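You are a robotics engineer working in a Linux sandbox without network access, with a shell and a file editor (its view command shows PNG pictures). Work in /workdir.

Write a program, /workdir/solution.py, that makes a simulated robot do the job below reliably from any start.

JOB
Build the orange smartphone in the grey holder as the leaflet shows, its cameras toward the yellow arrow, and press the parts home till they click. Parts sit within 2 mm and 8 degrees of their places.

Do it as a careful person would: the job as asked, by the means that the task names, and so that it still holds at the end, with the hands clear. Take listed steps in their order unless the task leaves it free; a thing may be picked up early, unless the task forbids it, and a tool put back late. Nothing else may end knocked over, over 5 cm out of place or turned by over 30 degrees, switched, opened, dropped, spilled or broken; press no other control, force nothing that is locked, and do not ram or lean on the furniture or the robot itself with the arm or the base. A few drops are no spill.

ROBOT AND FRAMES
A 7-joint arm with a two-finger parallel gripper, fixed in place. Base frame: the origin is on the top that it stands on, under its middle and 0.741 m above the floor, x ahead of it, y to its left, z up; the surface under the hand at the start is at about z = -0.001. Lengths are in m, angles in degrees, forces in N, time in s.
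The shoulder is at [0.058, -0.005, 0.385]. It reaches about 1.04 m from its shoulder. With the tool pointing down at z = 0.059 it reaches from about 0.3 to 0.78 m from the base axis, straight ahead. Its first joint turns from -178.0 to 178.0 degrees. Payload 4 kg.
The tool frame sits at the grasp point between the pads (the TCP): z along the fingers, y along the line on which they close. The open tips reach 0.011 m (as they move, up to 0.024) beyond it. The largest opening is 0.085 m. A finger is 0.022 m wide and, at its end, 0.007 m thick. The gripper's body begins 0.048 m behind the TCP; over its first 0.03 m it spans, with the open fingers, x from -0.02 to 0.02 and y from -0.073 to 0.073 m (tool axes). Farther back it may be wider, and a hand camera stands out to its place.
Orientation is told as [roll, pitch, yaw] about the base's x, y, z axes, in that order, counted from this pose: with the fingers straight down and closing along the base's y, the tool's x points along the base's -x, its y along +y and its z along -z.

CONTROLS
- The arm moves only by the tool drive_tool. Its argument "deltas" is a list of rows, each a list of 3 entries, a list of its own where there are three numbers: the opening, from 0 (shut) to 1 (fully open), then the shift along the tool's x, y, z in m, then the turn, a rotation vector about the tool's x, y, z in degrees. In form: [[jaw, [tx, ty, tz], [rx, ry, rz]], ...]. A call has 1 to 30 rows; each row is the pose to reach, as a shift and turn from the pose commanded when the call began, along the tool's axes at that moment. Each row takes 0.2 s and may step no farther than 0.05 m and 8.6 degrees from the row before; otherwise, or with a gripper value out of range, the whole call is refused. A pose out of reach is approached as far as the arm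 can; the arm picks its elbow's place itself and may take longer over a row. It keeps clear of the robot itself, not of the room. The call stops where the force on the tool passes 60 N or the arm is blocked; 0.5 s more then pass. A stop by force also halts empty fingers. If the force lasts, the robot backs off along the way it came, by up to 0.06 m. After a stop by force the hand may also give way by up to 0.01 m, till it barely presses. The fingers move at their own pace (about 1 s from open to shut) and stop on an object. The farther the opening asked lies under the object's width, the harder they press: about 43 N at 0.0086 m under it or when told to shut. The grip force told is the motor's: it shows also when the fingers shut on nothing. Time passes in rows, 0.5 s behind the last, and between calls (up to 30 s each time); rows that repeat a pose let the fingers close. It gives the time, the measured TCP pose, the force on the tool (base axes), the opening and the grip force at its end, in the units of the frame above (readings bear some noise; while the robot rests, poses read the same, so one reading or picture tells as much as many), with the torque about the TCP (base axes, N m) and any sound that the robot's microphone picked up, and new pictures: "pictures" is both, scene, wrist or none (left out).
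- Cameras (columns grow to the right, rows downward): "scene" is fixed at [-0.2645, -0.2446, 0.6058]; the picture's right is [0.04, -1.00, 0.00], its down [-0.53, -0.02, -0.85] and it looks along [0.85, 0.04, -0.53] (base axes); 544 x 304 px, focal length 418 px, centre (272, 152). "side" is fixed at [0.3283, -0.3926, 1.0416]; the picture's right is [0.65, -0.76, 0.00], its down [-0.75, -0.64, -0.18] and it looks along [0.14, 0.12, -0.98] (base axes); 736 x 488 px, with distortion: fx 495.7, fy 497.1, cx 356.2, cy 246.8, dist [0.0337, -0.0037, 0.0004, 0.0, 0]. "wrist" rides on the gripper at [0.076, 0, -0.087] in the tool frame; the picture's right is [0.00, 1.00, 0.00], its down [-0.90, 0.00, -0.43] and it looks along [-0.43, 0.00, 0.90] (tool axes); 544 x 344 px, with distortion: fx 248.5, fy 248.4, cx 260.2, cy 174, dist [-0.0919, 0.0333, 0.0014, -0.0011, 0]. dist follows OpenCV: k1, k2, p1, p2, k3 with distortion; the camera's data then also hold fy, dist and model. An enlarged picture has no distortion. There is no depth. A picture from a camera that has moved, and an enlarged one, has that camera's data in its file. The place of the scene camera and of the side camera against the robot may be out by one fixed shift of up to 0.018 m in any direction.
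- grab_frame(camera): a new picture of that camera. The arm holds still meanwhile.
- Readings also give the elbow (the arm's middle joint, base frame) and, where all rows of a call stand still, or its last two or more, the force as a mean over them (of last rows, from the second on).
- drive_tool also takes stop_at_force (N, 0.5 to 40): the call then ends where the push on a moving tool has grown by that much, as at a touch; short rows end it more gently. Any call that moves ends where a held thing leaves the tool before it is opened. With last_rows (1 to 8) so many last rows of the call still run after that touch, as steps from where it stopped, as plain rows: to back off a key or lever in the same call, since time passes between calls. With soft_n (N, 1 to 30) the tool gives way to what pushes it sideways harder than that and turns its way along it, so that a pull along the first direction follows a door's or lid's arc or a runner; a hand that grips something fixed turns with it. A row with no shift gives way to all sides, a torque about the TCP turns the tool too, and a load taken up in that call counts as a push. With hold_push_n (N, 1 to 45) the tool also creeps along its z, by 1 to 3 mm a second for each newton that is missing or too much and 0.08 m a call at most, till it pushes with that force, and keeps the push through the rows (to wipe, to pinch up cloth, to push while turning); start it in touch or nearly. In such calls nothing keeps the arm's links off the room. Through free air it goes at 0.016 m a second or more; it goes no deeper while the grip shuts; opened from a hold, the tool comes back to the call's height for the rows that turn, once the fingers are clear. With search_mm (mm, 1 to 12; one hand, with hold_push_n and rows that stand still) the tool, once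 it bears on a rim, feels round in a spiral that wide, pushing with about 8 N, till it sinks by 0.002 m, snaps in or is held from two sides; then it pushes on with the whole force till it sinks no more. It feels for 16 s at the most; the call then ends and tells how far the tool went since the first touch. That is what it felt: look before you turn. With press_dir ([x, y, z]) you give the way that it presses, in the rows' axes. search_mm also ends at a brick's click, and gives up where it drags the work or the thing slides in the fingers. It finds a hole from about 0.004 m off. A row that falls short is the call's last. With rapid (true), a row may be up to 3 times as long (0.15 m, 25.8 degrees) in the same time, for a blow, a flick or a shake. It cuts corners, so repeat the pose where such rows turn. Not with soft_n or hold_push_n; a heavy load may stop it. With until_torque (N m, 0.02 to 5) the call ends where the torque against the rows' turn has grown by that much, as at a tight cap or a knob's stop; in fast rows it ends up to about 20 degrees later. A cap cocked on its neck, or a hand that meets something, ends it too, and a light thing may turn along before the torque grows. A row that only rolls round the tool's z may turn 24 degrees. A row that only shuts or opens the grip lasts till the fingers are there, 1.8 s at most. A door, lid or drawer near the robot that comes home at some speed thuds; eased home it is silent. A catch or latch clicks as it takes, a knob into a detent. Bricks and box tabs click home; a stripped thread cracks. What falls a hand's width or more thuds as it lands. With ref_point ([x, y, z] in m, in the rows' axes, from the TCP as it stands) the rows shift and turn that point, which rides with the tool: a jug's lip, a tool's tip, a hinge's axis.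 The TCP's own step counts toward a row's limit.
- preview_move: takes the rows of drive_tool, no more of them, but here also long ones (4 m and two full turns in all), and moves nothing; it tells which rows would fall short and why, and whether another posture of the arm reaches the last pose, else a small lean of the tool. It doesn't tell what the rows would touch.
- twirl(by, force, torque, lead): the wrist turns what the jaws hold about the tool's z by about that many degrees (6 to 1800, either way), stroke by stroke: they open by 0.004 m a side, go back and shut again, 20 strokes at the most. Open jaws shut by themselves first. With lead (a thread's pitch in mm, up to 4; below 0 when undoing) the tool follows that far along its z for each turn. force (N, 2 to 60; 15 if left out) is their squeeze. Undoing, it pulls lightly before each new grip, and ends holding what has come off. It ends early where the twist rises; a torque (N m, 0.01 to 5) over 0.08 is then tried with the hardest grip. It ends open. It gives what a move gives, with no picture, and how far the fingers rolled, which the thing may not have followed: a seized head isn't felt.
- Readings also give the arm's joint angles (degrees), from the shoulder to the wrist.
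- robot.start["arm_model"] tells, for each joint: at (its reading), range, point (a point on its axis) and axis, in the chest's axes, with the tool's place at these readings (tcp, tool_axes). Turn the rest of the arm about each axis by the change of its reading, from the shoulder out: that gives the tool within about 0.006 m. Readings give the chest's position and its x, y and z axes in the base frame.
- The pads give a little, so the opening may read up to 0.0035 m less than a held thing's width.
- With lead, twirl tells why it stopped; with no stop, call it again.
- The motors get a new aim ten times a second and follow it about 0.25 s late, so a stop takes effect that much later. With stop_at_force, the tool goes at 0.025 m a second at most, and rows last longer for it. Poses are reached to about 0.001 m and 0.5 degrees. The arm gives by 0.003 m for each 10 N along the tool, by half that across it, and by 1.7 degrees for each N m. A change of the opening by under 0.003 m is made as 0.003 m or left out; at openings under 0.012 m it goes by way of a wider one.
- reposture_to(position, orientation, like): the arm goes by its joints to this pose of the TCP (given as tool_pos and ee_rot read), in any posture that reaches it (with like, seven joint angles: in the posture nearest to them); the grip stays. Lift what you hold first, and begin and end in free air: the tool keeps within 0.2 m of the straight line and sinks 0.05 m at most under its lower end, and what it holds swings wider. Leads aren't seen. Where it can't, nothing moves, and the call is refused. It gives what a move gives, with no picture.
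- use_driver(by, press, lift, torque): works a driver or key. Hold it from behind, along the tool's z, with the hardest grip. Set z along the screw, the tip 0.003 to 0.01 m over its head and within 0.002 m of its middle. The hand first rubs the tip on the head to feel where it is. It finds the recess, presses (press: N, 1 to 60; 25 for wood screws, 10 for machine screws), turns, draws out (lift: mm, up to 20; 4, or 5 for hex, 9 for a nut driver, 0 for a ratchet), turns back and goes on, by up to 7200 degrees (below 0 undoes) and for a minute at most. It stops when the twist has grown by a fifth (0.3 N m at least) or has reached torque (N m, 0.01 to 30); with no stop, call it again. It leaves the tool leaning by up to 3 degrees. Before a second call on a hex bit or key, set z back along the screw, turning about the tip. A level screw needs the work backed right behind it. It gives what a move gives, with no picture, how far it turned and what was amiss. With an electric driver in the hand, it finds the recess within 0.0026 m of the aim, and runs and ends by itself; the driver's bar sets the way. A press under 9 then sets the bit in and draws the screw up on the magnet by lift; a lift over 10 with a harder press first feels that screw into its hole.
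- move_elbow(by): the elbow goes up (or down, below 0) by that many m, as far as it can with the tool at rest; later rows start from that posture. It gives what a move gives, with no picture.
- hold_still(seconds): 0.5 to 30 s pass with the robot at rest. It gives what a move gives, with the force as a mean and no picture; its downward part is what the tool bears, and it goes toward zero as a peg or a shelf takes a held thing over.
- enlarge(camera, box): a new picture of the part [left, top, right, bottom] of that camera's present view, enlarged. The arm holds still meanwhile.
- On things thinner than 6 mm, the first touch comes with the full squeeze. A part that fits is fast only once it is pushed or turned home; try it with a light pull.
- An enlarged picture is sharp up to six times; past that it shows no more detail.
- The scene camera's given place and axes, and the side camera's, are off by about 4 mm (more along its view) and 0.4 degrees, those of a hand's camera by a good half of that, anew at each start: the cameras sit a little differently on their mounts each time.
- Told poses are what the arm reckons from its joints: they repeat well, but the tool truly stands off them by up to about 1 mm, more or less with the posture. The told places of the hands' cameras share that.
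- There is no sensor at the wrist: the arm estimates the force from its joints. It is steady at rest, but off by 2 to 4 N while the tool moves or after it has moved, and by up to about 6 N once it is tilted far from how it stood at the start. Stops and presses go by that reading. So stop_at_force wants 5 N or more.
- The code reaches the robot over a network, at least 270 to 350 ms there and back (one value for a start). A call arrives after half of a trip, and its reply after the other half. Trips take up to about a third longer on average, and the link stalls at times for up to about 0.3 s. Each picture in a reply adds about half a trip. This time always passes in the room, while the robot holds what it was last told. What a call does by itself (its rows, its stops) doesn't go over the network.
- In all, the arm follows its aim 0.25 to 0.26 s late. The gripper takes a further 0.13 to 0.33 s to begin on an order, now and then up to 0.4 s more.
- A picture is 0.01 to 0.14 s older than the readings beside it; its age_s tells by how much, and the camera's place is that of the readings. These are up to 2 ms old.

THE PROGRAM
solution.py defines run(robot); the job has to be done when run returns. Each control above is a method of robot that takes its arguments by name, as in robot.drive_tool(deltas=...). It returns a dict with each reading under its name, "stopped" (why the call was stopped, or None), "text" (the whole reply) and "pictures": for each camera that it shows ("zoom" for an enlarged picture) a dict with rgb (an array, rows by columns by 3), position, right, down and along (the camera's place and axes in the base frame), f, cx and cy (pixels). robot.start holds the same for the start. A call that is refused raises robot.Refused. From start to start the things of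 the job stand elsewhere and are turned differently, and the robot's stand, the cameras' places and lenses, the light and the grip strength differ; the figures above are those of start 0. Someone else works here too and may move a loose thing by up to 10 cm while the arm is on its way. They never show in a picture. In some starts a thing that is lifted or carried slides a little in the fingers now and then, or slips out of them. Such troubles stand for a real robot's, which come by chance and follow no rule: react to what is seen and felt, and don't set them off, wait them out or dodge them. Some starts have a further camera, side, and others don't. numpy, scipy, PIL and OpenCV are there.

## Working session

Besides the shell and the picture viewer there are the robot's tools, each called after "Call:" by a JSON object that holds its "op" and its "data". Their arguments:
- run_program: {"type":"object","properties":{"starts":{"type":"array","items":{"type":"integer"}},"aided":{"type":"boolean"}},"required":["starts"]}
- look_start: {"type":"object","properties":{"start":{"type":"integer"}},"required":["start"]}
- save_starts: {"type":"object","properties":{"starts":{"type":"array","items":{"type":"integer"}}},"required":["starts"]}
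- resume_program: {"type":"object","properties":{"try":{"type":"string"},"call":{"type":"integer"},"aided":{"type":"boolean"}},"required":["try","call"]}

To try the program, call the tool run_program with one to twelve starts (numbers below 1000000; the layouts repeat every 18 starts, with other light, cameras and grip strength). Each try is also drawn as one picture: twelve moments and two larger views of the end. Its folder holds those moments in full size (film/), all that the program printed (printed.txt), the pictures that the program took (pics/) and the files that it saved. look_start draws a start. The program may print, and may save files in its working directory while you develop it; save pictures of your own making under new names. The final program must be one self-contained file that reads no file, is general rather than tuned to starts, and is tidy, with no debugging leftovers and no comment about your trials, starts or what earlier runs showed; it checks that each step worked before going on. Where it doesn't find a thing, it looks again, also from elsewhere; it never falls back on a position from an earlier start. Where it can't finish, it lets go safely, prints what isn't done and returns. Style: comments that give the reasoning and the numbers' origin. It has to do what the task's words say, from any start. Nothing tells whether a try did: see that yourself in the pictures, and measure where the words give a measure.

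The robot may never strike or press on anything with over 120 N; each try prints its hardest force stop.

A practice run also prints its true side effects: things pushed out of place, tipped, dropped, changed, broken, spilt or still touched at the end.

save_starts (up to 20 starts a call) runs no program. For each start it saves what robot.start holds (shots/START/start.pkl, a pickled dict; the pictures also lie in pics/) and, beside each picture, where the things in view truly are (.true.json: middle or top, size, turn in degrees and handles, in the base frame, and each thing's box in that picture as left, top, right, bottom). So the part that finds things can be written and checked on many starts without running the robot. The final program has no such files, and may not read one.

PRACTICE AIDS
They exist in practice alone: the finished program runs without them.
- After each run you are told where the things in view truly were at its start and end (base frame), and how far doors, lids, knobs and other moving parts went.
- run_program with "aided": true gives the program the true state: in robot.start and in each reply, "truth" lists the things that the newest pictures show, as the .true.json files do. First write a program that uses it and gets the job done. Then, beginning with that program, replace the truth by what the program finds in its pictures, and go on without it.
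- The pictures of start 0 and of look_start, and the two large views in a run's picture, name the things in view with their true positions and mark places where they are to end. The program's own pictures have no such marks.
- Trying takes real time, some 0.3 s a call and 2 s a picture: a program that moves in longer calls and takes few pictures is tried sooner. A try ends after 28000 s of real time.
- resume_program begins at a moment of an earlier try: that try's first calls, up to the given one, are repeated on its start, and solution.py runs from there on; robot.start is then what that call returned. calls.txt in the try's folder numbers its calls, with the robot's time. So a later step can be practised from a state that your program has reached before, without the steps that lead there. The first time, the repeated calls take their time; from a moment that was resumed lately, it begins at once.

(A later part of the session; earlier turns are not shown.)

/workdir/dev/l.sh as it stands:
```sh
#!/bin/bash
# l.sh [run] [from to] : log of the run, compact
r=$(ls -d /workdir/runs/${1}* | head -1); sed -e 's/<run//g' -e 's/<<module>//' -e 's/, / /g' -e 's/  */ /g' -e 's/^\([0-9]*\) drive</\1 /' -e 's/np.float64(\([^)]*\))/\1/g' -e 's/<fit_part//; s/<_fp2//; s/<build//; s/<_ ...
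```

```bash
cd /workdir && cat src/3_vision.py
```

```text
# -------------------------------------------------------------------- vision


def told_pose(picture):
    T = pose(np.array(picture["position"]) * 1000)
    T[:3, :3] = Rotation.from_matrix(np.transpose([picture[k] for k in ("right", "down", "along")])).as_matrix()
    return T


class View:
    """An undistorted picture, its camera's pose, and boxes (pose, low, high) that hide things in it."""

    def __init__(self, picture, T=None, boxes=()):
        rgb, self.f = np.ascontiguousarray(picture["rgb"]), picture["f"]
        self.centre = np.array([picture["cx"], picture["cy"]]) - 0.5
        if picture.get("dist") is not None:
            K = np.array([[self.f, 0, self.centre[0]], [0, self.f, self.centre[1]], [0, 0, 1]])
            lens = K.copy()
            lens[1, 1] = picture.get("fy", self.f)
            rgb = cv2.undistort(rgb, lens, np.array(picture["dist"], float), None, K)
        self.rgb = cv2.GaussianBlur(rgb.astype(np.float32), (0, 0), 0.7)
        self.shape = np.array(rgb.shape[1::-1])
        self.T = told_pose(picture) if T is None else T
        self.boxes = list(boxes)

    def behind(self, boxes):
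        """The same view with more things in the way."""
        view = copy.copy(self)
        view.boxes = self.boxes + boxes
        return view

    def pixels(self, points):
        q = (points - self.T[:3, 3]) @ self.T[:3, :3]
        return self.centre + self.f * q[..., :2] / np.maximum(q[..., 2:], 1)

    def sample(self, pixels):
        return cv2.remap(self.rgb, np.clip(pixels, -9, 9999).astype(np.float32), None, cv2.INTER_CUBIC,
                         borderMode=cv2.BORDER_REPLICATE)

    def slide(self, T, z):
        """Moves a pose along the line of sight to the height z."""
        ray = T[:3, 3] - self.T[:3, 3]
        return pose(ray * (z - T[2, 3]) / ray[2]) @ T

    def grain(self, point):
        """The size of a pixel at a point."""
        return max((point - self.T[:3, 3]) @ self.T[:3, 2], 1) / self.f

    def shows(self, points):
        pixels = self.pixels(points)
        seen = ((pixels > 3) & (pixels < self.shape - 4)).all(-1)
        for T, low, high in self.boxes:
            eye = carry(inv(T), self.T[:3, 3])
            ray = carry(inv(T), points) - eye + 1e-9
            a, b = (low - eye) / ray, (high - eye) / ray
            enter, leave = np.minimum(a, b).max(-1), np.maximum(a, b).min(-1)
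            seen &= (enter > leave) | (enter > 1) | (leave < 0)
        return seen


def edges_of(model, T, eye):
    """The model's edge points and normals, in its own axes, as they show from `eye`."""
    e = model.edges
    toward = ((carry(inv(T), eye)[:2] - e[:, :2]) * e[:, 2:4]).sum(1) > 0
    return np.c_[e[:, :2], np.where(toward, e[:, 4], e[:, 5])], np.c_[e[:, 2:4], np.zeros(len(e))]


class Match:
    """The picture's edges within `reach` pixels of where a model at T would have them."""

    def __init__(self, view, model, T, reach):
        points, normals = edges_of(model, T, view.T[:3, 3])
        seen = view.shows(carry(T, points)) & (model.widths > 3 * view.grain(T[:3, 3]))
        self.count, self.points, self.across = seen.sum(), points[seen], np.zeros((0, 2))
        self.found = self.weight = self.skew = np.zeros(0)
        known, side = model.steps[seen].any(1), np.argmax(np.c_[normals, -normals][seen], 1)
        # Many things have a like outline, so the pattern inside has to agree as well; if there is none, every side.
        self.kinds = (known, ~known) if model.steps.any() else [side == k for k in set(side)]
        if not self.count:
            return
        normals, steps = normals[seen], model.steps[seen]
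        at = view.pixels(carry(T, self.points))
        along = view.pixels(carry(T, self.points + 0.1 * np.cross(normals, (0, 0, 1)))) - at
        along /= norm(along, axis=1)[:, None]
        across = along[:, ::-1] * (1, -1)
        outward = view.pixels(carry(T, self.points + 0.1 * normals)) - at
        self.across = across * np.sign((outward * across).sum(1))[:, None]
        s = np.arange(-reach - 1.5, reach + 1.6, 0.5)
        line = at[:, None] + s[:, None] * self.across[:, None]
        left, middle, right = (view.sample(line + k * along[:, None]) for k in (-1.2, 0, 1.2))
        profile = (left + middle + right) / 3
        slope, s = profile[:, 4:] - profile[:, :-4], s[3:-3]
        power = np.where(known[:, None], (slope * steps[:, None]).sum(2), norm(slope, axis=2))
        before, here, after = power[:, :-2], power[:, 1:-1], power[:, 2:]
        peaks = np.where((here >= before) & (here >= after) & (here > 6), here, 0)  # grain stays under 6
        best = np.arange(self.count), np.argmax(np.sqrt(peaks) * np.exp(-0.5 * (s / reach) ** 2), 1)
        a, b, c = before[best], here[best], after[best]
        offset = s[best[1]] + np.clip(0.25 * (a - c) / np.minimum(a - 2 * b + c, -1e-6), -0.25, 0.25)
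        self.found = (at * self.across).sum(1) + offset
        # In a mesh or in print there is some edge everywhere, but it seldom runs the right way.
        self.skew = norm((right - left)[:, 3:-3][best], axis=1) / np.maximum(norm(slope[:, 1:-1][best], axis=1), 6)
        self.skew *= np.minimum(model.widths[seen] / view.grain(T[:3, 3]) / 10, 1)  # small shapes look rounded
        # Rims are bevelled and catch the light, so printed edges count for more.
        self.weight = (peaks[best] > 0) * np.where(known, 1.0, 0.25)

    def misses(self, view, T):
        return (view.pixels(carry(T, self.points)) * self.across).sum(1) - self.found


def reaches(views, T, off):
    """How many pixels to look for edges, round by round, if a pose is right to about `off` mm."""
    return np.geomspace(np.clip(off / min(view.grain(T[:3, 3]) for view in views), 3, 24), 2, 4)


def adjust(sights, spread, rounds):
    """Robust least squares on edges.

    sights(x) lists (view, model, pose) for the unknowns x, which lie within about `spread`
    of zero. Returns x and, for each sight, the share of its visible edges that agree.
    """
    x, stiffness = np.zeros(len(spread)), 1 / np.square(spread)
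    for reach in rounds:
        matches = [Match(*sight, reach) for sight in sights(x)]

        def misses(values):
            return np.concatenate([m.misses(view, T) for m, (view, _, T) in zip(matches, sights(values))])

        r, weight = misses(x), np.concatenate([m.weight for m in matches])
        J = np.stack([(misses(x + e) - r) * 1e3 for e in 1e-3 * np.eye(len(x))], 1)
        d = np.zeros(len(x))
        for k in range(6):
            w = weight / (1 + ((r + J @ d) / max(0.7, reach / (1 + k))) ** 2) ** 2 / 0.4 ** 2
            d = -np.linalg.solve((J.T * w) @ J + np.diag(stiffness), (J.T * w) @ r + stiffness * x)
        x += d
    shares = []
    for m, (view, _, T) in zip(matches, sights(x)):
        slack = 1 + np.where(m.weight < 1, 0.2, 0.03) / view.grain(T[:3, 3])
        agree = (m.weight > 0) & (m.skew < 0.6) & (abs(m.misses(view, T)) < slack)
        worst = sorted(agree[kind].mean() for kind in m.kinds if kind.sum() >= 4)[:2]
        shares.append(np.sqrt(worst[0] * worst[-1]) if worst else 0.0)
    return x, shares


def fit(model, views, T, spread, off=0.8):
    """Refines a pose that is right to about `off` mm; returns it and the least share of agreeing edges."""
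    def sights(x):
        moved = T @ pose(x[:3], x[3:6])
        # Each further picture's told place is good to 0.15 mm against the first one's.
        shifts = np.vstack([np.zeros(3), x[6:].reshape(-1, 3)])
        return [(view, model, pose(shift) @ moved) for view, shift in zip(views, shifts)]

    x, shares = adjust(sights, [*spread] + [0.15] * (3 * len(views) - 3), reaches(views, T, off))
    return T @ pose(x[:3], x[3:6]), min(shares)


def hue(rgb):
    """Colour without brightness, and brightness, both on a log scale."""
    logs = np.log(np.maximum(rgb, 0) + 15)
    return logs - logs.mean(-1, keepdims=True), logs.mean(-1)


def likeness(view, model, T):
    """How well the colours inside the outline agree with the model's, from 0 to 1."""
    points, index = model.patches
    points = carry(T, points)
    seen = view.shows(points)
    if seen.mean() < 0.25:
        return 0.0
    index = index[seen]
    tint, light = hue(view.sample(view.pixels(points[seen])[None])[0])
    tint0, light0 = hue(model.blurred(round(1.2 * view.grain(T[:3, 3]), 1))[seen])
    fading = np.maximum(norm(tint, axis=1), 0.55) / np.maximum(norm(tint0, axis=1), 0.55)
    tint0 *= np.minimum(fading, 1)[:, None]  # glare washes a strong colour out, but not to grey
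    weight = 1 / np.sqrt(np.bincount(index)[index])
    gain = np.clip(np.average(light - light0, weights=weight), -0.7, 0.6)  # from deep shade to glare
    miss = (norm(tint - tint0, axis=1) / (0.25 + 0.3 * norm(tint0, axis=1))) ** 4 + ((light - light0 - gain) / 0.55) ** 4
    return np.average(1 / (1 + miss), weights=weight)


@dataclass
class Sighting:
    score: float
    T: np.ndarray
    shape: Model

    def seen_in(self, view):
        """The score, less the share of the thing that is out of sight."""
        return self.score * view.shows(carry(self.T, self.shape.patches[0])).mean()


def lattice(T, n, cell, z=0.0):
    """A square grid of points that reaches n cells from a pose's origin."""
    ticks = np.arange(-n, n + 1) * cell
    return carry(T, np.dstack([*np.meshgrid(ticks, ticks), np.full((len(ticks),) * 2, z)]))


def laid_flat(view, points, cell):
    """The picture laid onto a grid of points, on a log scale."""
    over = int(np.clip(round(cell / view.grain(points.mean((0, 1)))), 1, 3))
    flat = view.sample(cv2.resize(view.pixels(points), None, fx=over, fy=over))
    flat = cv2.resize(flat, points.shape[1::-1], interpolation=cv2.INTER_AREA)
    return cv2.GaussianBlur(np.log(np.maximum(flat, 0) + 25), (0, 0), 0.6)


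def edge_directions(view, points, cell):
    """The doubled direction of the picture's edges at a grid of points."""
    flat = laid_flat(view, points, cell)
    gx, gy = (cv2.Sobel(flat, -1, *order, scale=1 / 8) for order in ((1, 0), (0, 1)))
    xx, yy, xy = (gx * gx).sum(2), (gy * gy).sum(2), (gx * gy).sum(2)
    return (np.dstack([xx - yy, 2 * xy]) * (view.shows(points) / (xx + yy + 0.06 ** 2))[..., None]).astype(np.float32)


def spot(view, model, guess, radius, swing=180.0, spread=(2, 2, 0.5, 0.1, 0.1, 5)):
    """Sightings of a model within `radius` and `swing` of a guess, in the guess's plane, best first.

    Edge directions propose places whatever lies behind; fitted edges and colours then score them.
    A wide search is made on a coarse grid first.
    """
    eye, top, coarse = view.T[:3, 3], np.median(model.edges[:, 5]), radius > 30
    size = np.sqrt(model.size.prod())
    cell = max(size / 30 + 0.4 if coarse else size / 45, 0.25, 0.8 * view.grain(guess[:3, 3]))
    half = int(norm(model.size) / 2 / cell) + 3
    n = int(radius / cell) + half
    ticks = np.arange(-n, n + 1) * cell
    field = edge_directions(view, lattice(guess, n, cell, top), cell)
    swing = min(swing, 180 / model.folds) if model.folds else 0
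    yaws = np.linspace(-swing, swing, 2 * int(np.radians(swing) * half / 1.7 + 1) + 1) if swing > 3 else [0]
    scores = []
    for yaw in yaws:
        turn = level(yaw=yaw)
        edge, normal = (carry(turn, v[model.widths > 2 * cell]) for v in edges_of(model, guess @ turn, eye))
        ray = carry(inv(guess), eye) - edge
        edge = edge + ray * (top - edge[:, 2:]) / ray[:, 2:]
        column, row = np.clip(np.round(edge[:, :2] / cell).astype(int) + half, 0, 2 * half).T
        pattern = np.zeros((2 * half + 1, 2 * half + 1, 2), np.float32)
        np.add.at(pattern, (row, column), np.c_[normal[:, 0] ** 2 - normal[:, 1] ** 2, 2 * normal[:, 0] * normal[:, 1]])
        scores.append(cv2.matchTemplate(field, pattern / len(edge), cv2.TM_CCORR))
    scores = np.array(scores)
    best, ranked = scores.max(0), []
    peaks = np.argwhere((best > 0.15) & (best == cv2.dilate(best, np.ones((5, 5)))))
    for r, c in sorted(peaks, key=lambda peak: -best[tuple(peak)])[:25]:
        # Edges hardly tell a thing from itself turned end for end; its colours do.
        for reverse in (0, 180) if swing == 180 else (0,):
            T = guess @ level(ticks[c + half], ticks[r + half], 0, yaws[scores[:, r, c].argmax()] + reverse)
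            ranked.append(Sighting(best[r, c] * likeness(view, model, T), T, model))
    sightings = []
    for candidate in sorted(ranked, key=lambda s: -s.score)[:3]:
        if candidate.score > 0.08 and coarse:
            sightings += spot(view, model, candidate.T, min(3 * cell, 30), 8, spread)[:1]
        elif candidate.score > 0.08 and not any(s.score > 0.9 for s in sightings):
            T, share = fit(model, [view], candidate.T, spread, 2 * cell)
            sightings.append(Sighting(share * likeness(view, model, T), T, model))
    return sorted(sightings, key=lambda s: -s.score)


def blobs(view, part, middle, half):
    """Poses of patches that stand out from what is round them and could be the part, seen from any side."""
    cell = max(part.size.min() / 15, 1)
    points = lattice(middle, int(half / cell), cell)
    flat = np.clip((laid_flat(view, points, cell) - 3.1) * 100, 0, 255).astype(np.uint8)
    odd = (norm(flat - cv2.medianBlur(flat, 45).astype(float), axis=2) > 45) & view.shows(points)
    odd = cv2.morphologyEx(odd.astype(np.uint8), cv2.MORPH_OPEN, np.ones((3, 3)))  # drops thin shadows
    _, _, sizes, centres = cv2.connectedComponentsWithStats(odd)
    return [pose(points[round(row), round(column)] - middle[:3, 3]) @ middle
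            for (column, row), area in zip(centres[1:], sizes[1:, cv2.CC_STAT_AREA] * cell ** 2)
            if 0.7 * part.size.min() * part.height < area < 3 * part.size.prod()]


def shows_face(view, part, T):
    """The cover and the sensor look alike from both sides, but for a hole and a fine ring."""
    if part is COVER:
        hole = T @ level(*POCKETS[REAR_CAMERA])
        return view.shows(carry(hole, COVER_PATCH.corners())).all() and likeness(view, COVER_PATCH, hole) < 0.5
    return part is not SENSOR or fit(SENSOR_FACE, [view], T, (1, 1, 2, 0.1, 0.1, 0.1))[1] > 0.4


def on_side(view, part, shape, T):
    """The pose of a part that stands on a side: it faces the camera if its pattern shows, and else away."""
    if carry(inv(T), view.T[:3, 3])[1] < 0:
        T = T @ level(yaw=180)
    upright = pose((0, -part.height / 2, shape.height / 2), (-90, 0, 0)) @ level(yaw=90 * (shape.height != part.size[1]))
    facing = any(s.score > 0.4 for half in (0, 180) for s in spot(view, part, T @ upright @ level(yaw=half), 3, 0))
    return T @ level(yaw=180 * (not facing)) @ upright
```

```bash
cd /workdir && dev/l.sh 045_start34 0 40 | cut -c1-220; ls runs/045_start34/pics | head -40; grep -n FINGERS src/2_kit.py -A6
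```

```text
1 suggestions<find_holder<prepare<_prep2<attempt<<genexpr> {}
2 follow<travel<oversee<find_holder 15 t 5.5 [593.5 252.6 310.1] [-0.1 0.1 -64.4] F [-0.8 0.4 0.9] o 0.0 30.0 [28 43 7 61 -5 77 94] 
3 look<oversee<find_holder<prepare<_prep2 {box: [0 0 544 344]}
4 look<tiles<survey<g<prepare {box: [103 0 415 197]}
5 look<survey<g<prepare<_prep2 {box: [61 37 250 156]}
 # RES survey 5 missing [] cpu 3
6 follow<travel<travel<prepare 17 t 12.3 [441.6 189.8 65.9] [0.0 0.3 -154.0] F [-1.7 1.5 -0.2] o 0.0 30.7 [39 49 19 112 -35 25 32] 
7 look<prepare<_prep2<attempt<<genexpr> {box: [207 187 315 255]}
 # spot fingers 7 [(0.31 [451.66 191.52 65.64 -64.68 89.7]) (0.25 [449.11 197.39 65.95 -64.28 89.7])] 0.0s
8 look<examine<g<prepare<_prep2 {box: [129 78 417 260]}
 # readings 8 [(0.92 0 [440.38 197.83 0.51 9.83 0.4]) (0.92 0 [440.38 197.83 0.51 9.82 0.4])]
 # fit examine frame [8] [440.34 197.81 0.55 9.81 0.07] d [-0.04 -0.01 0.04] [-0.06 -0.04 -0.02] share 0.98
 # RES examine 8 0 [440.34 197.81 0.55 9.81 0.0]
9 follow<travel<travel<feel 6 t 16.2 [439.9 197.7 67.5] [0.2 -0.2 -153.9] F [-0.6 0.9 -1.3] o 0.0 30.1 [41 49 20 111 -34 26 30] 
10 follow<move<travel<travel 4 t 17.8 [440.7 198.4 32.8] [0.1 0.1 -153.9] F [1.4 1.2 0.8] o 0.0 30.3 [38 53 16 110 -37 21 32] 
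11 touch<feel<g<prepare 17 {stop_at_force: 6.0} t 20.6 [440.8 198.0 27.4] [0.1 0.1 -153.8] F [2.1 0.8 1.9] o 0.0 29.1 row 10 
 # RES feel 11 z 3.86 off 0.91
12 rise<prepare<_prep2<attempt 5 t 22.6 [440.9 197.9 39.5] [0.1 0.1 -153.8] F [0.8 0.5 0.0] o 0.0 29.8 
13 look<examine<g<prepare<_prep2 {box: [112 80 438 286]}
 # readings 13 [(0.88 0 [440.46 197.96 1.01 9.96 0.2]) (0.88 0 [440.46 197.96 1.01 9.96 0.2])]
 # fit examine frame [13] [440.47 197.96 1.02 9.94 0.13] d [ 0.01 -0. 0.01] [-0.13 -0. -0.03] share 0.93
 # RES examine 13 0 [440.47 197.96 1.02 9.94 0.0]
14 follow<travel<travel<feel 11 t 27.0 [587.3 262.1 66.7] [-0.3 -0.1 -153.9] F [-1.1 2.9 1.5] o 0.0 30.2 [39 62 25 75 -29 50 20] 
15 follow<move<travel<travel 4 t 28.7 [587.5 261.9 56.4] [0.2 0.1 -153.3] F [-0.1 0.1 2.5] o 0.0 30.2 [39 62 25 75 -29 48 20] 
16 touch<feel<g<prepare 30 {stop_at_force: 6.0} t 34.0 [587.4 262.0 38.1] [0.2 0.1 -153.3] F [-2.3 1.0 3.5] o 0.0 30.2 row 22 
 # RES feel 16 z 14.56 off -4.43
17 follow<move<prepare<_prep2 6 t 36.0 [561.0 248.5 148.1] [0.2 0.1 -153.3] F [-1.7 -0.6 2.5] o 0.0 30.3 
18 look<prepare<_prep2<attempt<<genexpr> {box: [0 0 544 344]}
 # spot holder 18 [(0.85 [586.93 270.08 -9.43 -2.21 0.07]) (0.2 [606.54 270.0 -9.44 -2.13 0.04])] 0.1s
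19 follow<travel<oversee<tiles 21 t 41.7 [587.1 269.9 309.8] [-0.1 -0.1 -63.2] F [-1.9 1.0 -1.0] o 0.0 30.3 [31 43 9 61 -6 77 94] 
20 look<oversee<tiles<survey {box: [0 0 544 344]}
21 look<tiles<survey<g<prepare {box: [168 42 356 161]}
22 look<survey<g<prepare<_prep2 {box: [168 100 264 160]}
23 look<survey<g<prepare<_prep2 {box: [185 122 276 179]}
24 look<survey<g<prepare<_prep2 {box: [176 117 267 175]}
25 look<survey<g<prepare<_prep2 {box: [170 101 262 159]}
26 look<survey<g<prepare<_prep2 {box: [263 121 354 179]}
27 look<tiles<survey<g<prepare {box: [65 80 233 187]}
28 look<survey<g<prepare<_prep2 {box: [96 85 203 152]}
29 look<survey<g<prepare<_prep2 {box: [104 111 195 169]}
30 look<survey<g<prepare<_prep2 {box: [106 112 197 169]}
31 look<survey<g<prepare<_prep2 {box: [121 82 217 143]}
32 look<survey<g<prepare<_prep2 {box: [121 90 215 149]}
33 look<survey<g<prepare<_prep2 {box: [104 112 194 169]}
34 look<survey<g<prepare<_prep2 {box: [59 68 149 126]}
35 look<tiles<survey<g<prepare {box: [283 0 494 133]}
36 look<survey<g<prepare<_prep2 {box: [309 76 400 134]}
37 look<survey<g<prepare<_prep2 {box: [309 76 400 134]}
38 look<survey<g<prepare<_prep2 {box: [309 77 400 134]}
39 follow<travel<oversee<tiles 10 t 72.3 [582.1 139.8 309.3] [0.1 0.3 -74.5] F [-0.3 0.4 1.3] o 0.0 30.5 [21 36 12 75 -8 70 96] 
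40 look<oversee<tiles<survey {box: [0 0 544 344]}
000_scene.json
000_scene.png
000_side.json
000_side.png
000_wrist.json
000_wrist.png
001_scene.json
001_scene.png
004_zoom.json
004_zoom.png
005_zoom.json
005_zoom.png
006_zoom.json
006_zoom.png
009_zoom.json
009_zoom.png
010_zoom.json
010_zoom.png
016_zoom.json
016_zoom.png
024_zoom.json
024_zoom.png
027_zoom.json
027_zoom.png
028_zoom.json
028_zoom.png
029_zoom.json
029_zoom.png
030_zoom.json
030_zoom.png
031_zoom.json
031_zoom.png
032_zoom.json
032_zoom.png
034_zoom.json
034_zoom.png
035_zoom.json
035_zoom.png
037_zoom.json
037_zoom.png
191:FINGERS = Model("fingers", 0, 2, [Face(SLATE, 11.2, 33.8, 0), Face(BLACK, 1.6, 33.8, 0)])
192-
193-
194-@dataclass(eq=False)
195-class Step:
196-    """A part, what it goes onto, and its seat there."""
197-    part: Model
```

```bash
cd /workdir && for d in runs/039_start* runs/040_start* runs/045_start* runs/034_start*; do r=$(basename $d); echo -n "$r "; dev/l.sh $r 0 25 | grep 'spot fingers' | cut -c1-200; done; cat dev/w.sh; cat dev/v.sh
```

```text
039_start0  # spot fingers 7 [(0.77 [422.27 -215.34 63.0 14.54 89.7]) (0.35 [423.55 -208.71 60.7 14.49 89.7])] 0.0s
039_start1  # spot fingers 7 [(0.97 [423.17 -135.38 69.58 139.95 89.9])] 0.0s
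039_start11  # spot fingers 7 [(0.84 [194.28 -358.7 66.01 -12.35 89.7]) (0.39 [199.95 -355.5 65.3 -12.85 89.7])] 0.0s
039_start12  # spot fingers 8 [(0.79 [304.27 108.04 69.47 55.77 89.8]) (0.23 [307.0 102.01 69.6 56.52 89.8])] 0.0s
039_start14  # spot fingers 12 [(0.72 [369.61 169.63 62.55 -170.27 89.9]) (0.51 [369.58 169.64 66.89 -170.1 89.9])] 0.0s
039_start16  # spot fingers 7 [(0.83 [455.34 192.74 66.95 -1.12 89.9]) (0.35 [450.33 197.44 65.41 -0.92 89.9])] 0.0s
039_start2  # spot fingers 7 [(0.34 [479.93 97.76 59.34 -167.34 90.0]) (0.28 [483.92 92.3 67.9 -166.84 90.0])] 0.0s
039_start3  # spot fingers 12 [(0.92 [321.61 213.85 53.56 -23.97 89.8])] 0.0s
039_start4  # spot fingers 7 [(0.76 [205.62 -349.39 69.35 -110.82 89.8]) (0.34 [199.03 -350.37 67.51 -111.7 89.8])] 0.0s
039_start5  # spot fingers 18 [(0.79 [412.54 139.93 67.56 3.1 89.9]) (0.4 [413.83 133.58 73.54 3.06 89.9])] 0.0s
039_start6  # spot fingers 12 [(0.88 [400.23 215.54 73.09 75.18 89.8]) (0.38 [401.78 208.78 75.3 76.77 89.8])] 0.0s
039_start9  # spot fingers 12 [(0.58 [457.03 63.11 63.89 -38.38 89.9]) (0.36 [456.8 63.07 71.01 -38.13 89.9])] 0.0s
040_start0  # spot fingers 7 [(0.8 [421.94 -214.98 61.91 -134.7 89.6]) (0.29 [427.19 -210.65 70.24 -135.05 89.6])] 0.0s
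040_start12  # spot fingers 8 [(0.78 [304.72 107.78 69.09 55.48 89.8]) (0.23 [307.48 101.76 69.28 56.25 89.8])] 0.0s
040_start13  # spot fingers 11 [(0.83 [392.44 110.16 70.05 -75.98 89.8]) (0.31 [392.34 103.33 67.49 -73.58 89.8])] 0.0s
040_start15  # spot fingers 12 [(0.9 [353.95 275.98 66.25 130.69 89.7]) (0.53 [352.65 274.78 68.65 130.76 89.7])] 0.0s
040_start17  # spot fingers 7 [(0.78 [431.24 38.25 62.68 96.9 89.7]) (0.31 [430.57 31.77 61.21 96.62 89.7])] 0.0s
040_start19  # spot fingers 7 [(0.91 [417.8 -137.92 67.13 99.03 89.8])] 0.0s
040_start2  # spot fingers 7 [(0.84 [479.74 99.02 59.56 160.08 89.8]) (0.27 [484.32 93.56 67.92 159.73 89.8])] 0.0s
040_start3  # spot fingers 12 [(0.96 [320.96 213.29 53.44 -94.25 89.9])] 0.0s
040_start4  # spot fingers 7 [(0.75 [205.47 -347.91 70.17 -67.54 90.0]) (0.34 [198.87 -348.88 68.29 -67.0 90.0])] 0.0s
040_start6  # spot fingers 12 [(0.82 [401.22 215.3 73.77 162.79 89.9]) (0.4 [396.72 219.98 76.91 165.73 89.9])] 0.0s
040_start7  # spot fingers 12 [(0.87 [406.23 -129.49 67.72 -47.04 89.9]) (0.37 [406.72 -122.81 65.65 -46.54 89.9])] 0.0s
040_start8  # spot fingers 9 [(0.39 [412.72 127.55 58.28 65.4 89.8]) (0.29 [413.42 134.35 68.46 64.3 89.8])] 0.0s
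045_start21 045_start23  # spot fingers 12 [(0.93 [414.93 141.37 61.15 -157.75 90.0])] 0.0s
045_start25  # spot fingers 8 [(0.69 [401.18 -201.28 66.02 -79.33 89.9]) (0.4 [404.2 -195.58 65.67 -76.17 89.9])] 0.0s
045_start27  # spot fingers 15 [(0.82 [456.55 55.06 72.76 -171.65 90.0]) (0.28 [457.66 48.58 73.02 -171.81 90.0])] 0.0s
045_start28  # spot fingers 15 [(0.74 [430.83 82.27 70.57 41.46 89.9]) (0.42 [432.21 76.01 76.52 39.87 89.9])] 0.0s
045_start29  # spot fingers 7 [(0.87 [188.23 -362.56 68.09 -71.25 90.0]) (0.35 [181.34 -362.51 65.4 -70.85 90.0])] 0.0s
045_start30  # spot fingers 11 [(0.82 [303.36 106.89 55.74 -128.0 89.9]) (0.47 [302.2 106.34 60.04 -128.06 89.9])] 0.0s
045_start31  # spot fingers 15 [(0.84 [386.58 106.17 69.08 151.14 89.8]) (0.52 [384.98 105.62 75.9 151.56 89.8])] 0.0s
045_start32  # spot fingers 12 [(0.73 [371.4 164.57 62.9 -18.58 89.9]) (0.35 [368.46 170.24 69.58 -16.71 89.9])] 0.0s
045_start34  # spot fingers 7 [(0.31 [451.66 191.52 65.64 -64.68 89.7]) (0.25 [449.11 197.39 65.95 -64.28 89.7])] 0.0s
045_start35  # spot fingers 7 [(0.77 [444.81 -26.25 66.9 -59.12 89.7]) (0.35 [445.41 -19.88 67.38 -59.33 89.7])] 0.0s
045_start37  # spot fingers 7 [(0.81 [420.76 -131.87 72.14 -94.58 89.7]) (0.22 [417.73 -137.84 71.32 -92.97 89.7])] 0.0s
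034_start0  # spot fingers 7 [(0.81 [422.06 -214.86 62.27 -165.53 89.8]) (0.3 [427.2 -210.45 70.3 -165.97 89.8])] 0.0s
034_start10  # spot fingers 15 [(0.73 [430.5 74.94 73.84 -142.2 89.9]) (0.34 [431.16 68.47 73.11 -141.68 89.9])] 0.0s
034_start12  # spot fingers 8 [(0.78 [304.23 107.01 68.17 145.56 89.7]) (0.22 [307.06 101.02 68.49 146.3 89.7])] 0.0s
034_start14  # spot fingers 12 [(0.73 [368.69 170.1 63.74 -87.14 89.8]) (0.39 [365.5 175.67 71.16 -86.67 89.8])] 0.0s
034_start16  # spot fingers 7 [(0.75 [453.38 192.67 65.97 118.53 89.8]) (0.28 [453.83 200.0 71.66 117.84 89.8])] 0.0s
034_start5  # spot fingers 19 [(0.79 [411.62 139.78 67.95 46.49 89.9]) (0.42 [412.99 133.47 73.84 47.84 89.9])] 0.0s
#!/bin/bash
# w.sh run cols scale start:n ...   (n = call; the last picture at or before it; suffix r = raw)
rm -f /tmp/m.png
python3 - "$@" <<'P'
import sys,os,pickle,cv2,numpy as np
sys.path.insert(0,'/workdir/dev'); from mont import mont
ims=[]
for a in sys.argv[4:]:
    *R,s,n=a.split(":"); r=f"/workdir/runs/{(R or sys.argv[1:])[0]}_start{s}"; k=int(n.strip('r'))
    while not os.path.exists(f'{r}/v/{k}.pkl'): k-=1
    f=f'{r}/v/{k}.jpg'
    im=cv2.imread(f) if os.path.exists(f) and 'r' not in n else np.ascontiguousarray(pickle.load(open(f'{r}/v/{k}.pkl','rb'))['rgb'][...,::-1])
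    im[:24,:130]=0; cv2.putText(im,f'{s}:{k}',(4,20),0,.8,(255,255,255),2); ims.append(im)
mont(ims,int(sys.argv[2]),'/tmp/m.png',float(sys.argv[3]))
P
#!/bin/bash
# v.sh run cols scale n...
rm -f /tmp/m.png; r=$(ls -d /workdir/runs/${1}* | head -1); c=$2; s=$3; shift 3
python3 - "$r" $c $s "$@" <<'P'
import sys,os,pickle,cv2,numpy as np
sys.path.insert(0,'/workdir/dev'); from mont import mont
r=sys.argv[1]; ims=[]
for n in sys.argv[4:]:
    f=f'{r}/v/{n}.jpg'
    if os.path.exists(f): ims.append(cv2.imread(f))
    else:
        im=np.ascontiguousarray(pickle.load(open(f'{r}/v/{n.strip("r")}.pkl','rb'))['rgb'][...,::-1]); cv2.putText(im,n,(4,18),0,.6,(255,0,255),2); ims.append(im)
mont(ims,int(sys.argv[2]),'/tmp/m.png',float(sys.argv[3]))
P
```

```bash
cd /workdir && cat src/4_arm.py
```

```text
# ------------------------------------------------------------------- the arm

OPEN, PAD = 85.0, 11.0  # the widest opening, and half a finger's width
GIVE = 2.3  # N for each mm that the hand is sent on past a touch


def fingertip(opening):
    """How far the tips reach beyond the TCP; they swing on links 57.5 mm long, and give when pressed together."""
    return np.sqrt(57.5 ** 2 - (opening / 2 - 5.5) ** 2) - 33.4 - 0.3 * (opening < 1)


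def line(A, B, step=40.0, turn=8.0):
    """Poses from A (left out) to B, one for each row."""
    shift, turning = B[:3, 3] - A[:3, 3], turn_of(inv(A) @ B)
    n = int(max(norm(shift) / step, norm(turning) / turn)) + 1
    return [pose(shift * k / n) @ A @ pose(turn=turning * k / n) for k in range(1, n + 1)]


def raised(T, by):
    return level(z=by) @ T


class Arm:
    """Moves the tool and takes pictures with the wrist camera."""

    def __init__(self, robot):
        self.robot, self.jaw, self.clicks = robot, OPEN, 0
        start = robot.start
        self.read(start)
        self.lens = start["pictures"]["wrist"]
        self.mount = inv(self.T) @ told_pose(self.lens)
        joints = (np.array(start["arm_model"]["point"]) @ start["chest axes"] + start["chest position"]) * 1000
        self.shoulder = np.append(joints[0, :2], joints[1, 2])
        self.links = norm(np.diff([joints[1], joints[3], joints[5], self.T[:3, 3]], axis=0), axis=1)
        upper, fore, _ = self.links
        # The wrist's distance from the shoulder with the elbow almost folded, and almost straight.
        bends = np.radians([start["arm_model"]["range"][3][1] - 1, 16])
        self.spans = np.sqrt(upper ** 2 + fore ** 2 + 2 * upper * fore * np.cos(bends))

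    def read(self, reply):
        self.T = pose(np.array(reply["tool_pos"]) * 1000)
        self.T[:3, :3] = Rotation.from_euler("xyz", reply["ee_rot"], degrees=True).as_matrix() @ DOWN[:3, :3]
        self.opening, self.stopped = reply["opening"] * 1000, reply["stopped"]
        self.joints, self.force = np.array(reply["joint angles"]), np.array(reply["contact_force"])
        heard = str(reply.get("heard"))
        self.clicks += heard.count("snap") + heard.count("click") - heard.count("pop")  # a catch pops as it lets go

    def command(self, control, may_stop=False, **arguments):
        try:
            self.read(getattr(self.robot, control)(**arguments))
        except self.robot.Refused as refusal:
            raise Trouble(f"the robot refused: {refusal}") from refusal
        if self.stopped and not may_stop:
            raise Trouble(f"the arm {self.stopped}")

    def holds(self):
        return self.opening > self.jaw + 1.2

    def wrist(self, T):
        return carry(T, (0, 0, -self.links[2])) - self.shoulder

    def heading(self, T):
        """The yaw at which the last joint is in the middle of its range (the camera faces outward)."""
        x, y, _ = self.wrist(T)
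        return np.degrees(np.arctan2(y, x)) + 180

    def twist(self, T):
        return wrap(yaw_of(T) - self.heading(T))

    def leeway(self, T):
        """How far a pose is within reach."""
        span = norm(self.wrist(T))
        return min(span - self.spans[0], self.spans[1] - span)

    def bend(self, T):
        """How far the wrist is bent in a pose, with the elbow up."""
        (upper, fore, _), wrist = self.links, self.wrist(T)
        span = norm(wrist)
        slope = np.arcsin(wrist[2] / span) - np.arccos(min((span ** 2 + fore ** 2 - upper ** 2) / (2 * span * fore), 1))
        return np.degrees(np.arccos(np.append(wrist[:2] / norm(wrist[:2]) * np.cos(slope), np.sin(slope)) @ T[:3, 2]))

    def within_reach(self, T):
        wrist = self.wrist(T)
        radius = np.clip(norm(wrist[:2]), *np.sqrt(np.maximum(self.spans ** 2 - wrist[2] ** 2, 0)))
        return level(*wrist[:2] * (radius / norm(wrist[:2]) - 1)) @ T

    def upright(self, x, y, z, twist=0.0):
        return level(x, y, z, self.heading(level(x, y) @ DOWN) + twist) @ DOWN

    def drive(self, poses, rest=3, **options):
        """Rows count from the measured pose, so that a call that fell short does not mislead the next.

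        The arm lags behind its aim, so the last pose is held for `rest` more rows before it is read.
        """
        steps = [inv(self.T) @ T for T in poses + poses[-1:] * rest]
        rows = [[self.jaw / OPEN, (S[:3, 3] / 1000).tolist(), turn_of(S).tolist()] for S in steps]
        self.command("drive_tool", bool(options), deltas=rows, **options)

    def is_at(self, T, slack):
        miss = inv(self.T) @ T
        return norm(miss[:3, 3]) < slack and norm(turn_of(miss)) < slack / 2

    def follow(self, poses):
        """Drives along a path through free air; returns whether the arm kept to it."""
        for k in range(0, len(poses), 25):
            path = [self.T] + line(self.T, poses[k], 48, 8.5) + poses[k + 1:k + 25]
            self.drive(path[1:])
            if norm(self.force) > 13:  # twice what the estimate may be off by
                back = path[np.argmin([norm((T - self.T)[:3, 3]) for T in path[1:]])::-1][:4]
                self.drive(line(self.T, back[0]) + back[1:])
                raise Trouble("the hand met something")
            if not self.is_at(path[-1], 12):
                return False
        return True

    def move(self, T, step=40.0):
        for _ in range(3):
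            self.follow(line(self.T, T, step))
            if self.is_at(T, 2.5):
                return
        raise Trouble("the arm does not get to its aim")

    def rise(self, by):
        self.drive(line(self.T, raised(self.T, by), 10))

    def grip(self, opening):
        self.jaw = float(np.clip(opening, 0, OPEN))
        self.drive([self.T], rest=0)

    def travel(self, goal, height):
        """Goes up, across at `height` and down to the goal, turning the way that the last joint allows."""
        A, B = (self.within_reach(raised(T, max(height - T[2, 3], 0))) for T in (self.T, goal))
        wound = self.joints[4] + self.joints[6]
        twist = wound + wrap(self.twist(A) - wound)
        turning = self.heading(B) - self.heading(A) + self.twist(B) - twist
        leans = [turn_of(level(yaw=-yaw_of(T)) @ T @ DOWN) for T in (A, B)]
        change = leans[1] - leans[0]
        way = np.linspace(0, 1, int(max(apart(A, B) / 30, (abs(turning) + min(norm(change), 15)) / 8)) + 2)
        shares = [(t, t) for t in way]
        if norm(change) > 15:  # a leaning hand sweeps wide, so the way is made at the least lean
            least = np.clip(-leans[0] @ change / (change @ change), 0, 1)
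            lean = np.linspace(0, 1, int(norm(change) / 6) + 2)
            shares = [(0, s) for s in lean[lean < least]] + [(t, least) for t in way] + [(1, s) for s in lean[lean > least]]
        across = [self.within_reach(level(*A[:3, 3] * (1 - t) + B[:3, 3] * t, yaw_of(A) + turning * t)
                                    @ pose(turn=leans[0] * (1 - s) + leans[1] * s) @ DOWN) for t, s in shares]
        path = [T for ends in zip([self.T, A] + across, [A] + across) for T in line(*ends, turn=8.4)]
        # The elbow and the wrist drift round over many moves; they are put back while the hand is empty.
        if not self.follow(path) or not self.holds() and (abs(self.joints[2]) > 40 or abs(self.joints[4]) > 100):
            self.reposture(self.within_reach(raised(B, 50)))
        if not self.is_at(goal, 2.5):
            self.move(goal)

    def reposture(self, T):
        if self.T[2, 3] < T[2, 3] - 5:
            self.follow(line(self.T, self.within_reach(raised(self.T, T[2, 3] - self.T[2, 3]))))
        angles = Rotation.from_matrix((T @ DOWN)[:3, :3]).as_euler("xyz", degrees=True)
        with contextlib.suppress(self.robot.Refused):  # the posture that the arm has may still do
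            self.read(self.robot.reposture_to(position=(T[:3, 3] / 1000).tolist(), orientation=angles.tolist(),
                                              like=[self.heading(T) - 180, 45, 0, 95, 0, 40, self.twist(T)]))

    def jog(self, goal, points, slack, entry=(0, 0, 0)):
        """One try at bringing points that ride with the tool within `slack` (x, y, z) of their goal.

        The arm ignores steps under a millimetre, and after a larger one it lands some 0.25 mm long
        or short. So it backs out along `entry`, steps to and fro along each axis that is still off,
        and comes back. Returns whether it had to.
        """
        here = carry(self.T, points)
        misses = carry(goal, points) - here
        move, middle = misses.mean(0), here.mean(0)
        off = abs(move) > slack
        askew = (abs(misses - move) > np.maximum(slack, 0.2)).any()
        if not (askew or off.any()):
            return False
        move *= off * np.where(abs(move) > 0.9, 1, 0.7)  # small misses are partly chance
        there = pose(middle + move, askew * 0.8 * turn_of(goal @ inv(self.T))) @ pose(-middle) @ self.T
        if askew or off[:2].any():
            outside = pose(entry) @ there
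            aside = pose(1.6 * off) @ outside @ level(yaw=1.2 * askew)
            path = [outside] * bool(np.any(entry)) + line(pose(entry) @ self.T, aside) + [aside, outside, outside]
        else:
            path = [raised(there, 1.6)] * 2
        self.drive(path + [there])
        return True

    def settle(self, goal, points, slack, entry=(0, 0, 0)):
        for k in range(12):
            if not self.jog(goal, points, np.multiply(slack, 1 + k / 10), entry):
                return

    def touch(self, depth, force=6.0):
        """Sinks slowly until something bears; returns whether it did."""
        self.drive(line(self.T, raised(self.T, -depth), max(1.0, depth / 29)), rest=0, stop_at_force=force)
        return bool(self.stopped)

    def fingers(self):
        """Boxes round the pads, their backs and their links."""
        half, tip, boxes = self.opening / 2, fingertip(self.opening), []
        for T in (self.T, self.T @ level(yaw=180)):
            boxes += [(T, np.array([-12, half - 0.2, tip - 40]), np.array([12, half + 8, tip + 0.5])),
                      (T, np.array([-9, half + 6, tip - 40]), np.array([9, half + 17, tip - 4])),
                      (T, np.array([-20, max(half - 6, min(half, 9)), -80]), np.array([20, half + 50, tip - 38]))]
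        return boxes

    def look(self, points=None):
        """A picture of the given points, as large as it gets, or of the whole view."""
        camera, size = self.T @ self.mount, np.array(self.lens["rgb"].shape[1::-1])
        low, high = np.zeros(2), size
        if points is not None:
            q = carry(inv(camera), points)
            pixels = (self.lens["cx"], self.lens["cy"]) + self.lens["f"] * q[:, :2] / np.maximum(q[:, 2:], 1)
            low, high = np.clip([pixels.min(0), pixels.max(0)], 0, size)
        extent = size * max(((high - low) / size).max(), 1 / 6)
        corner = np.clip((low + high - extent) / 2, 0, size - extent)
        reply = self.robot.enlarge(camera="wrist", box=[int(v) for v in (*corner, *(corner + extent))])
        return View(reply["pictures"]["zoom"], camera, self.fingers())
```

```bash
cd /workdir && dev/w.sh 045 3 0.75 34:7r 039:2:7r 040:8:9r 039:9:12r 25:8r 35:7r
```

```text
(no output)
```

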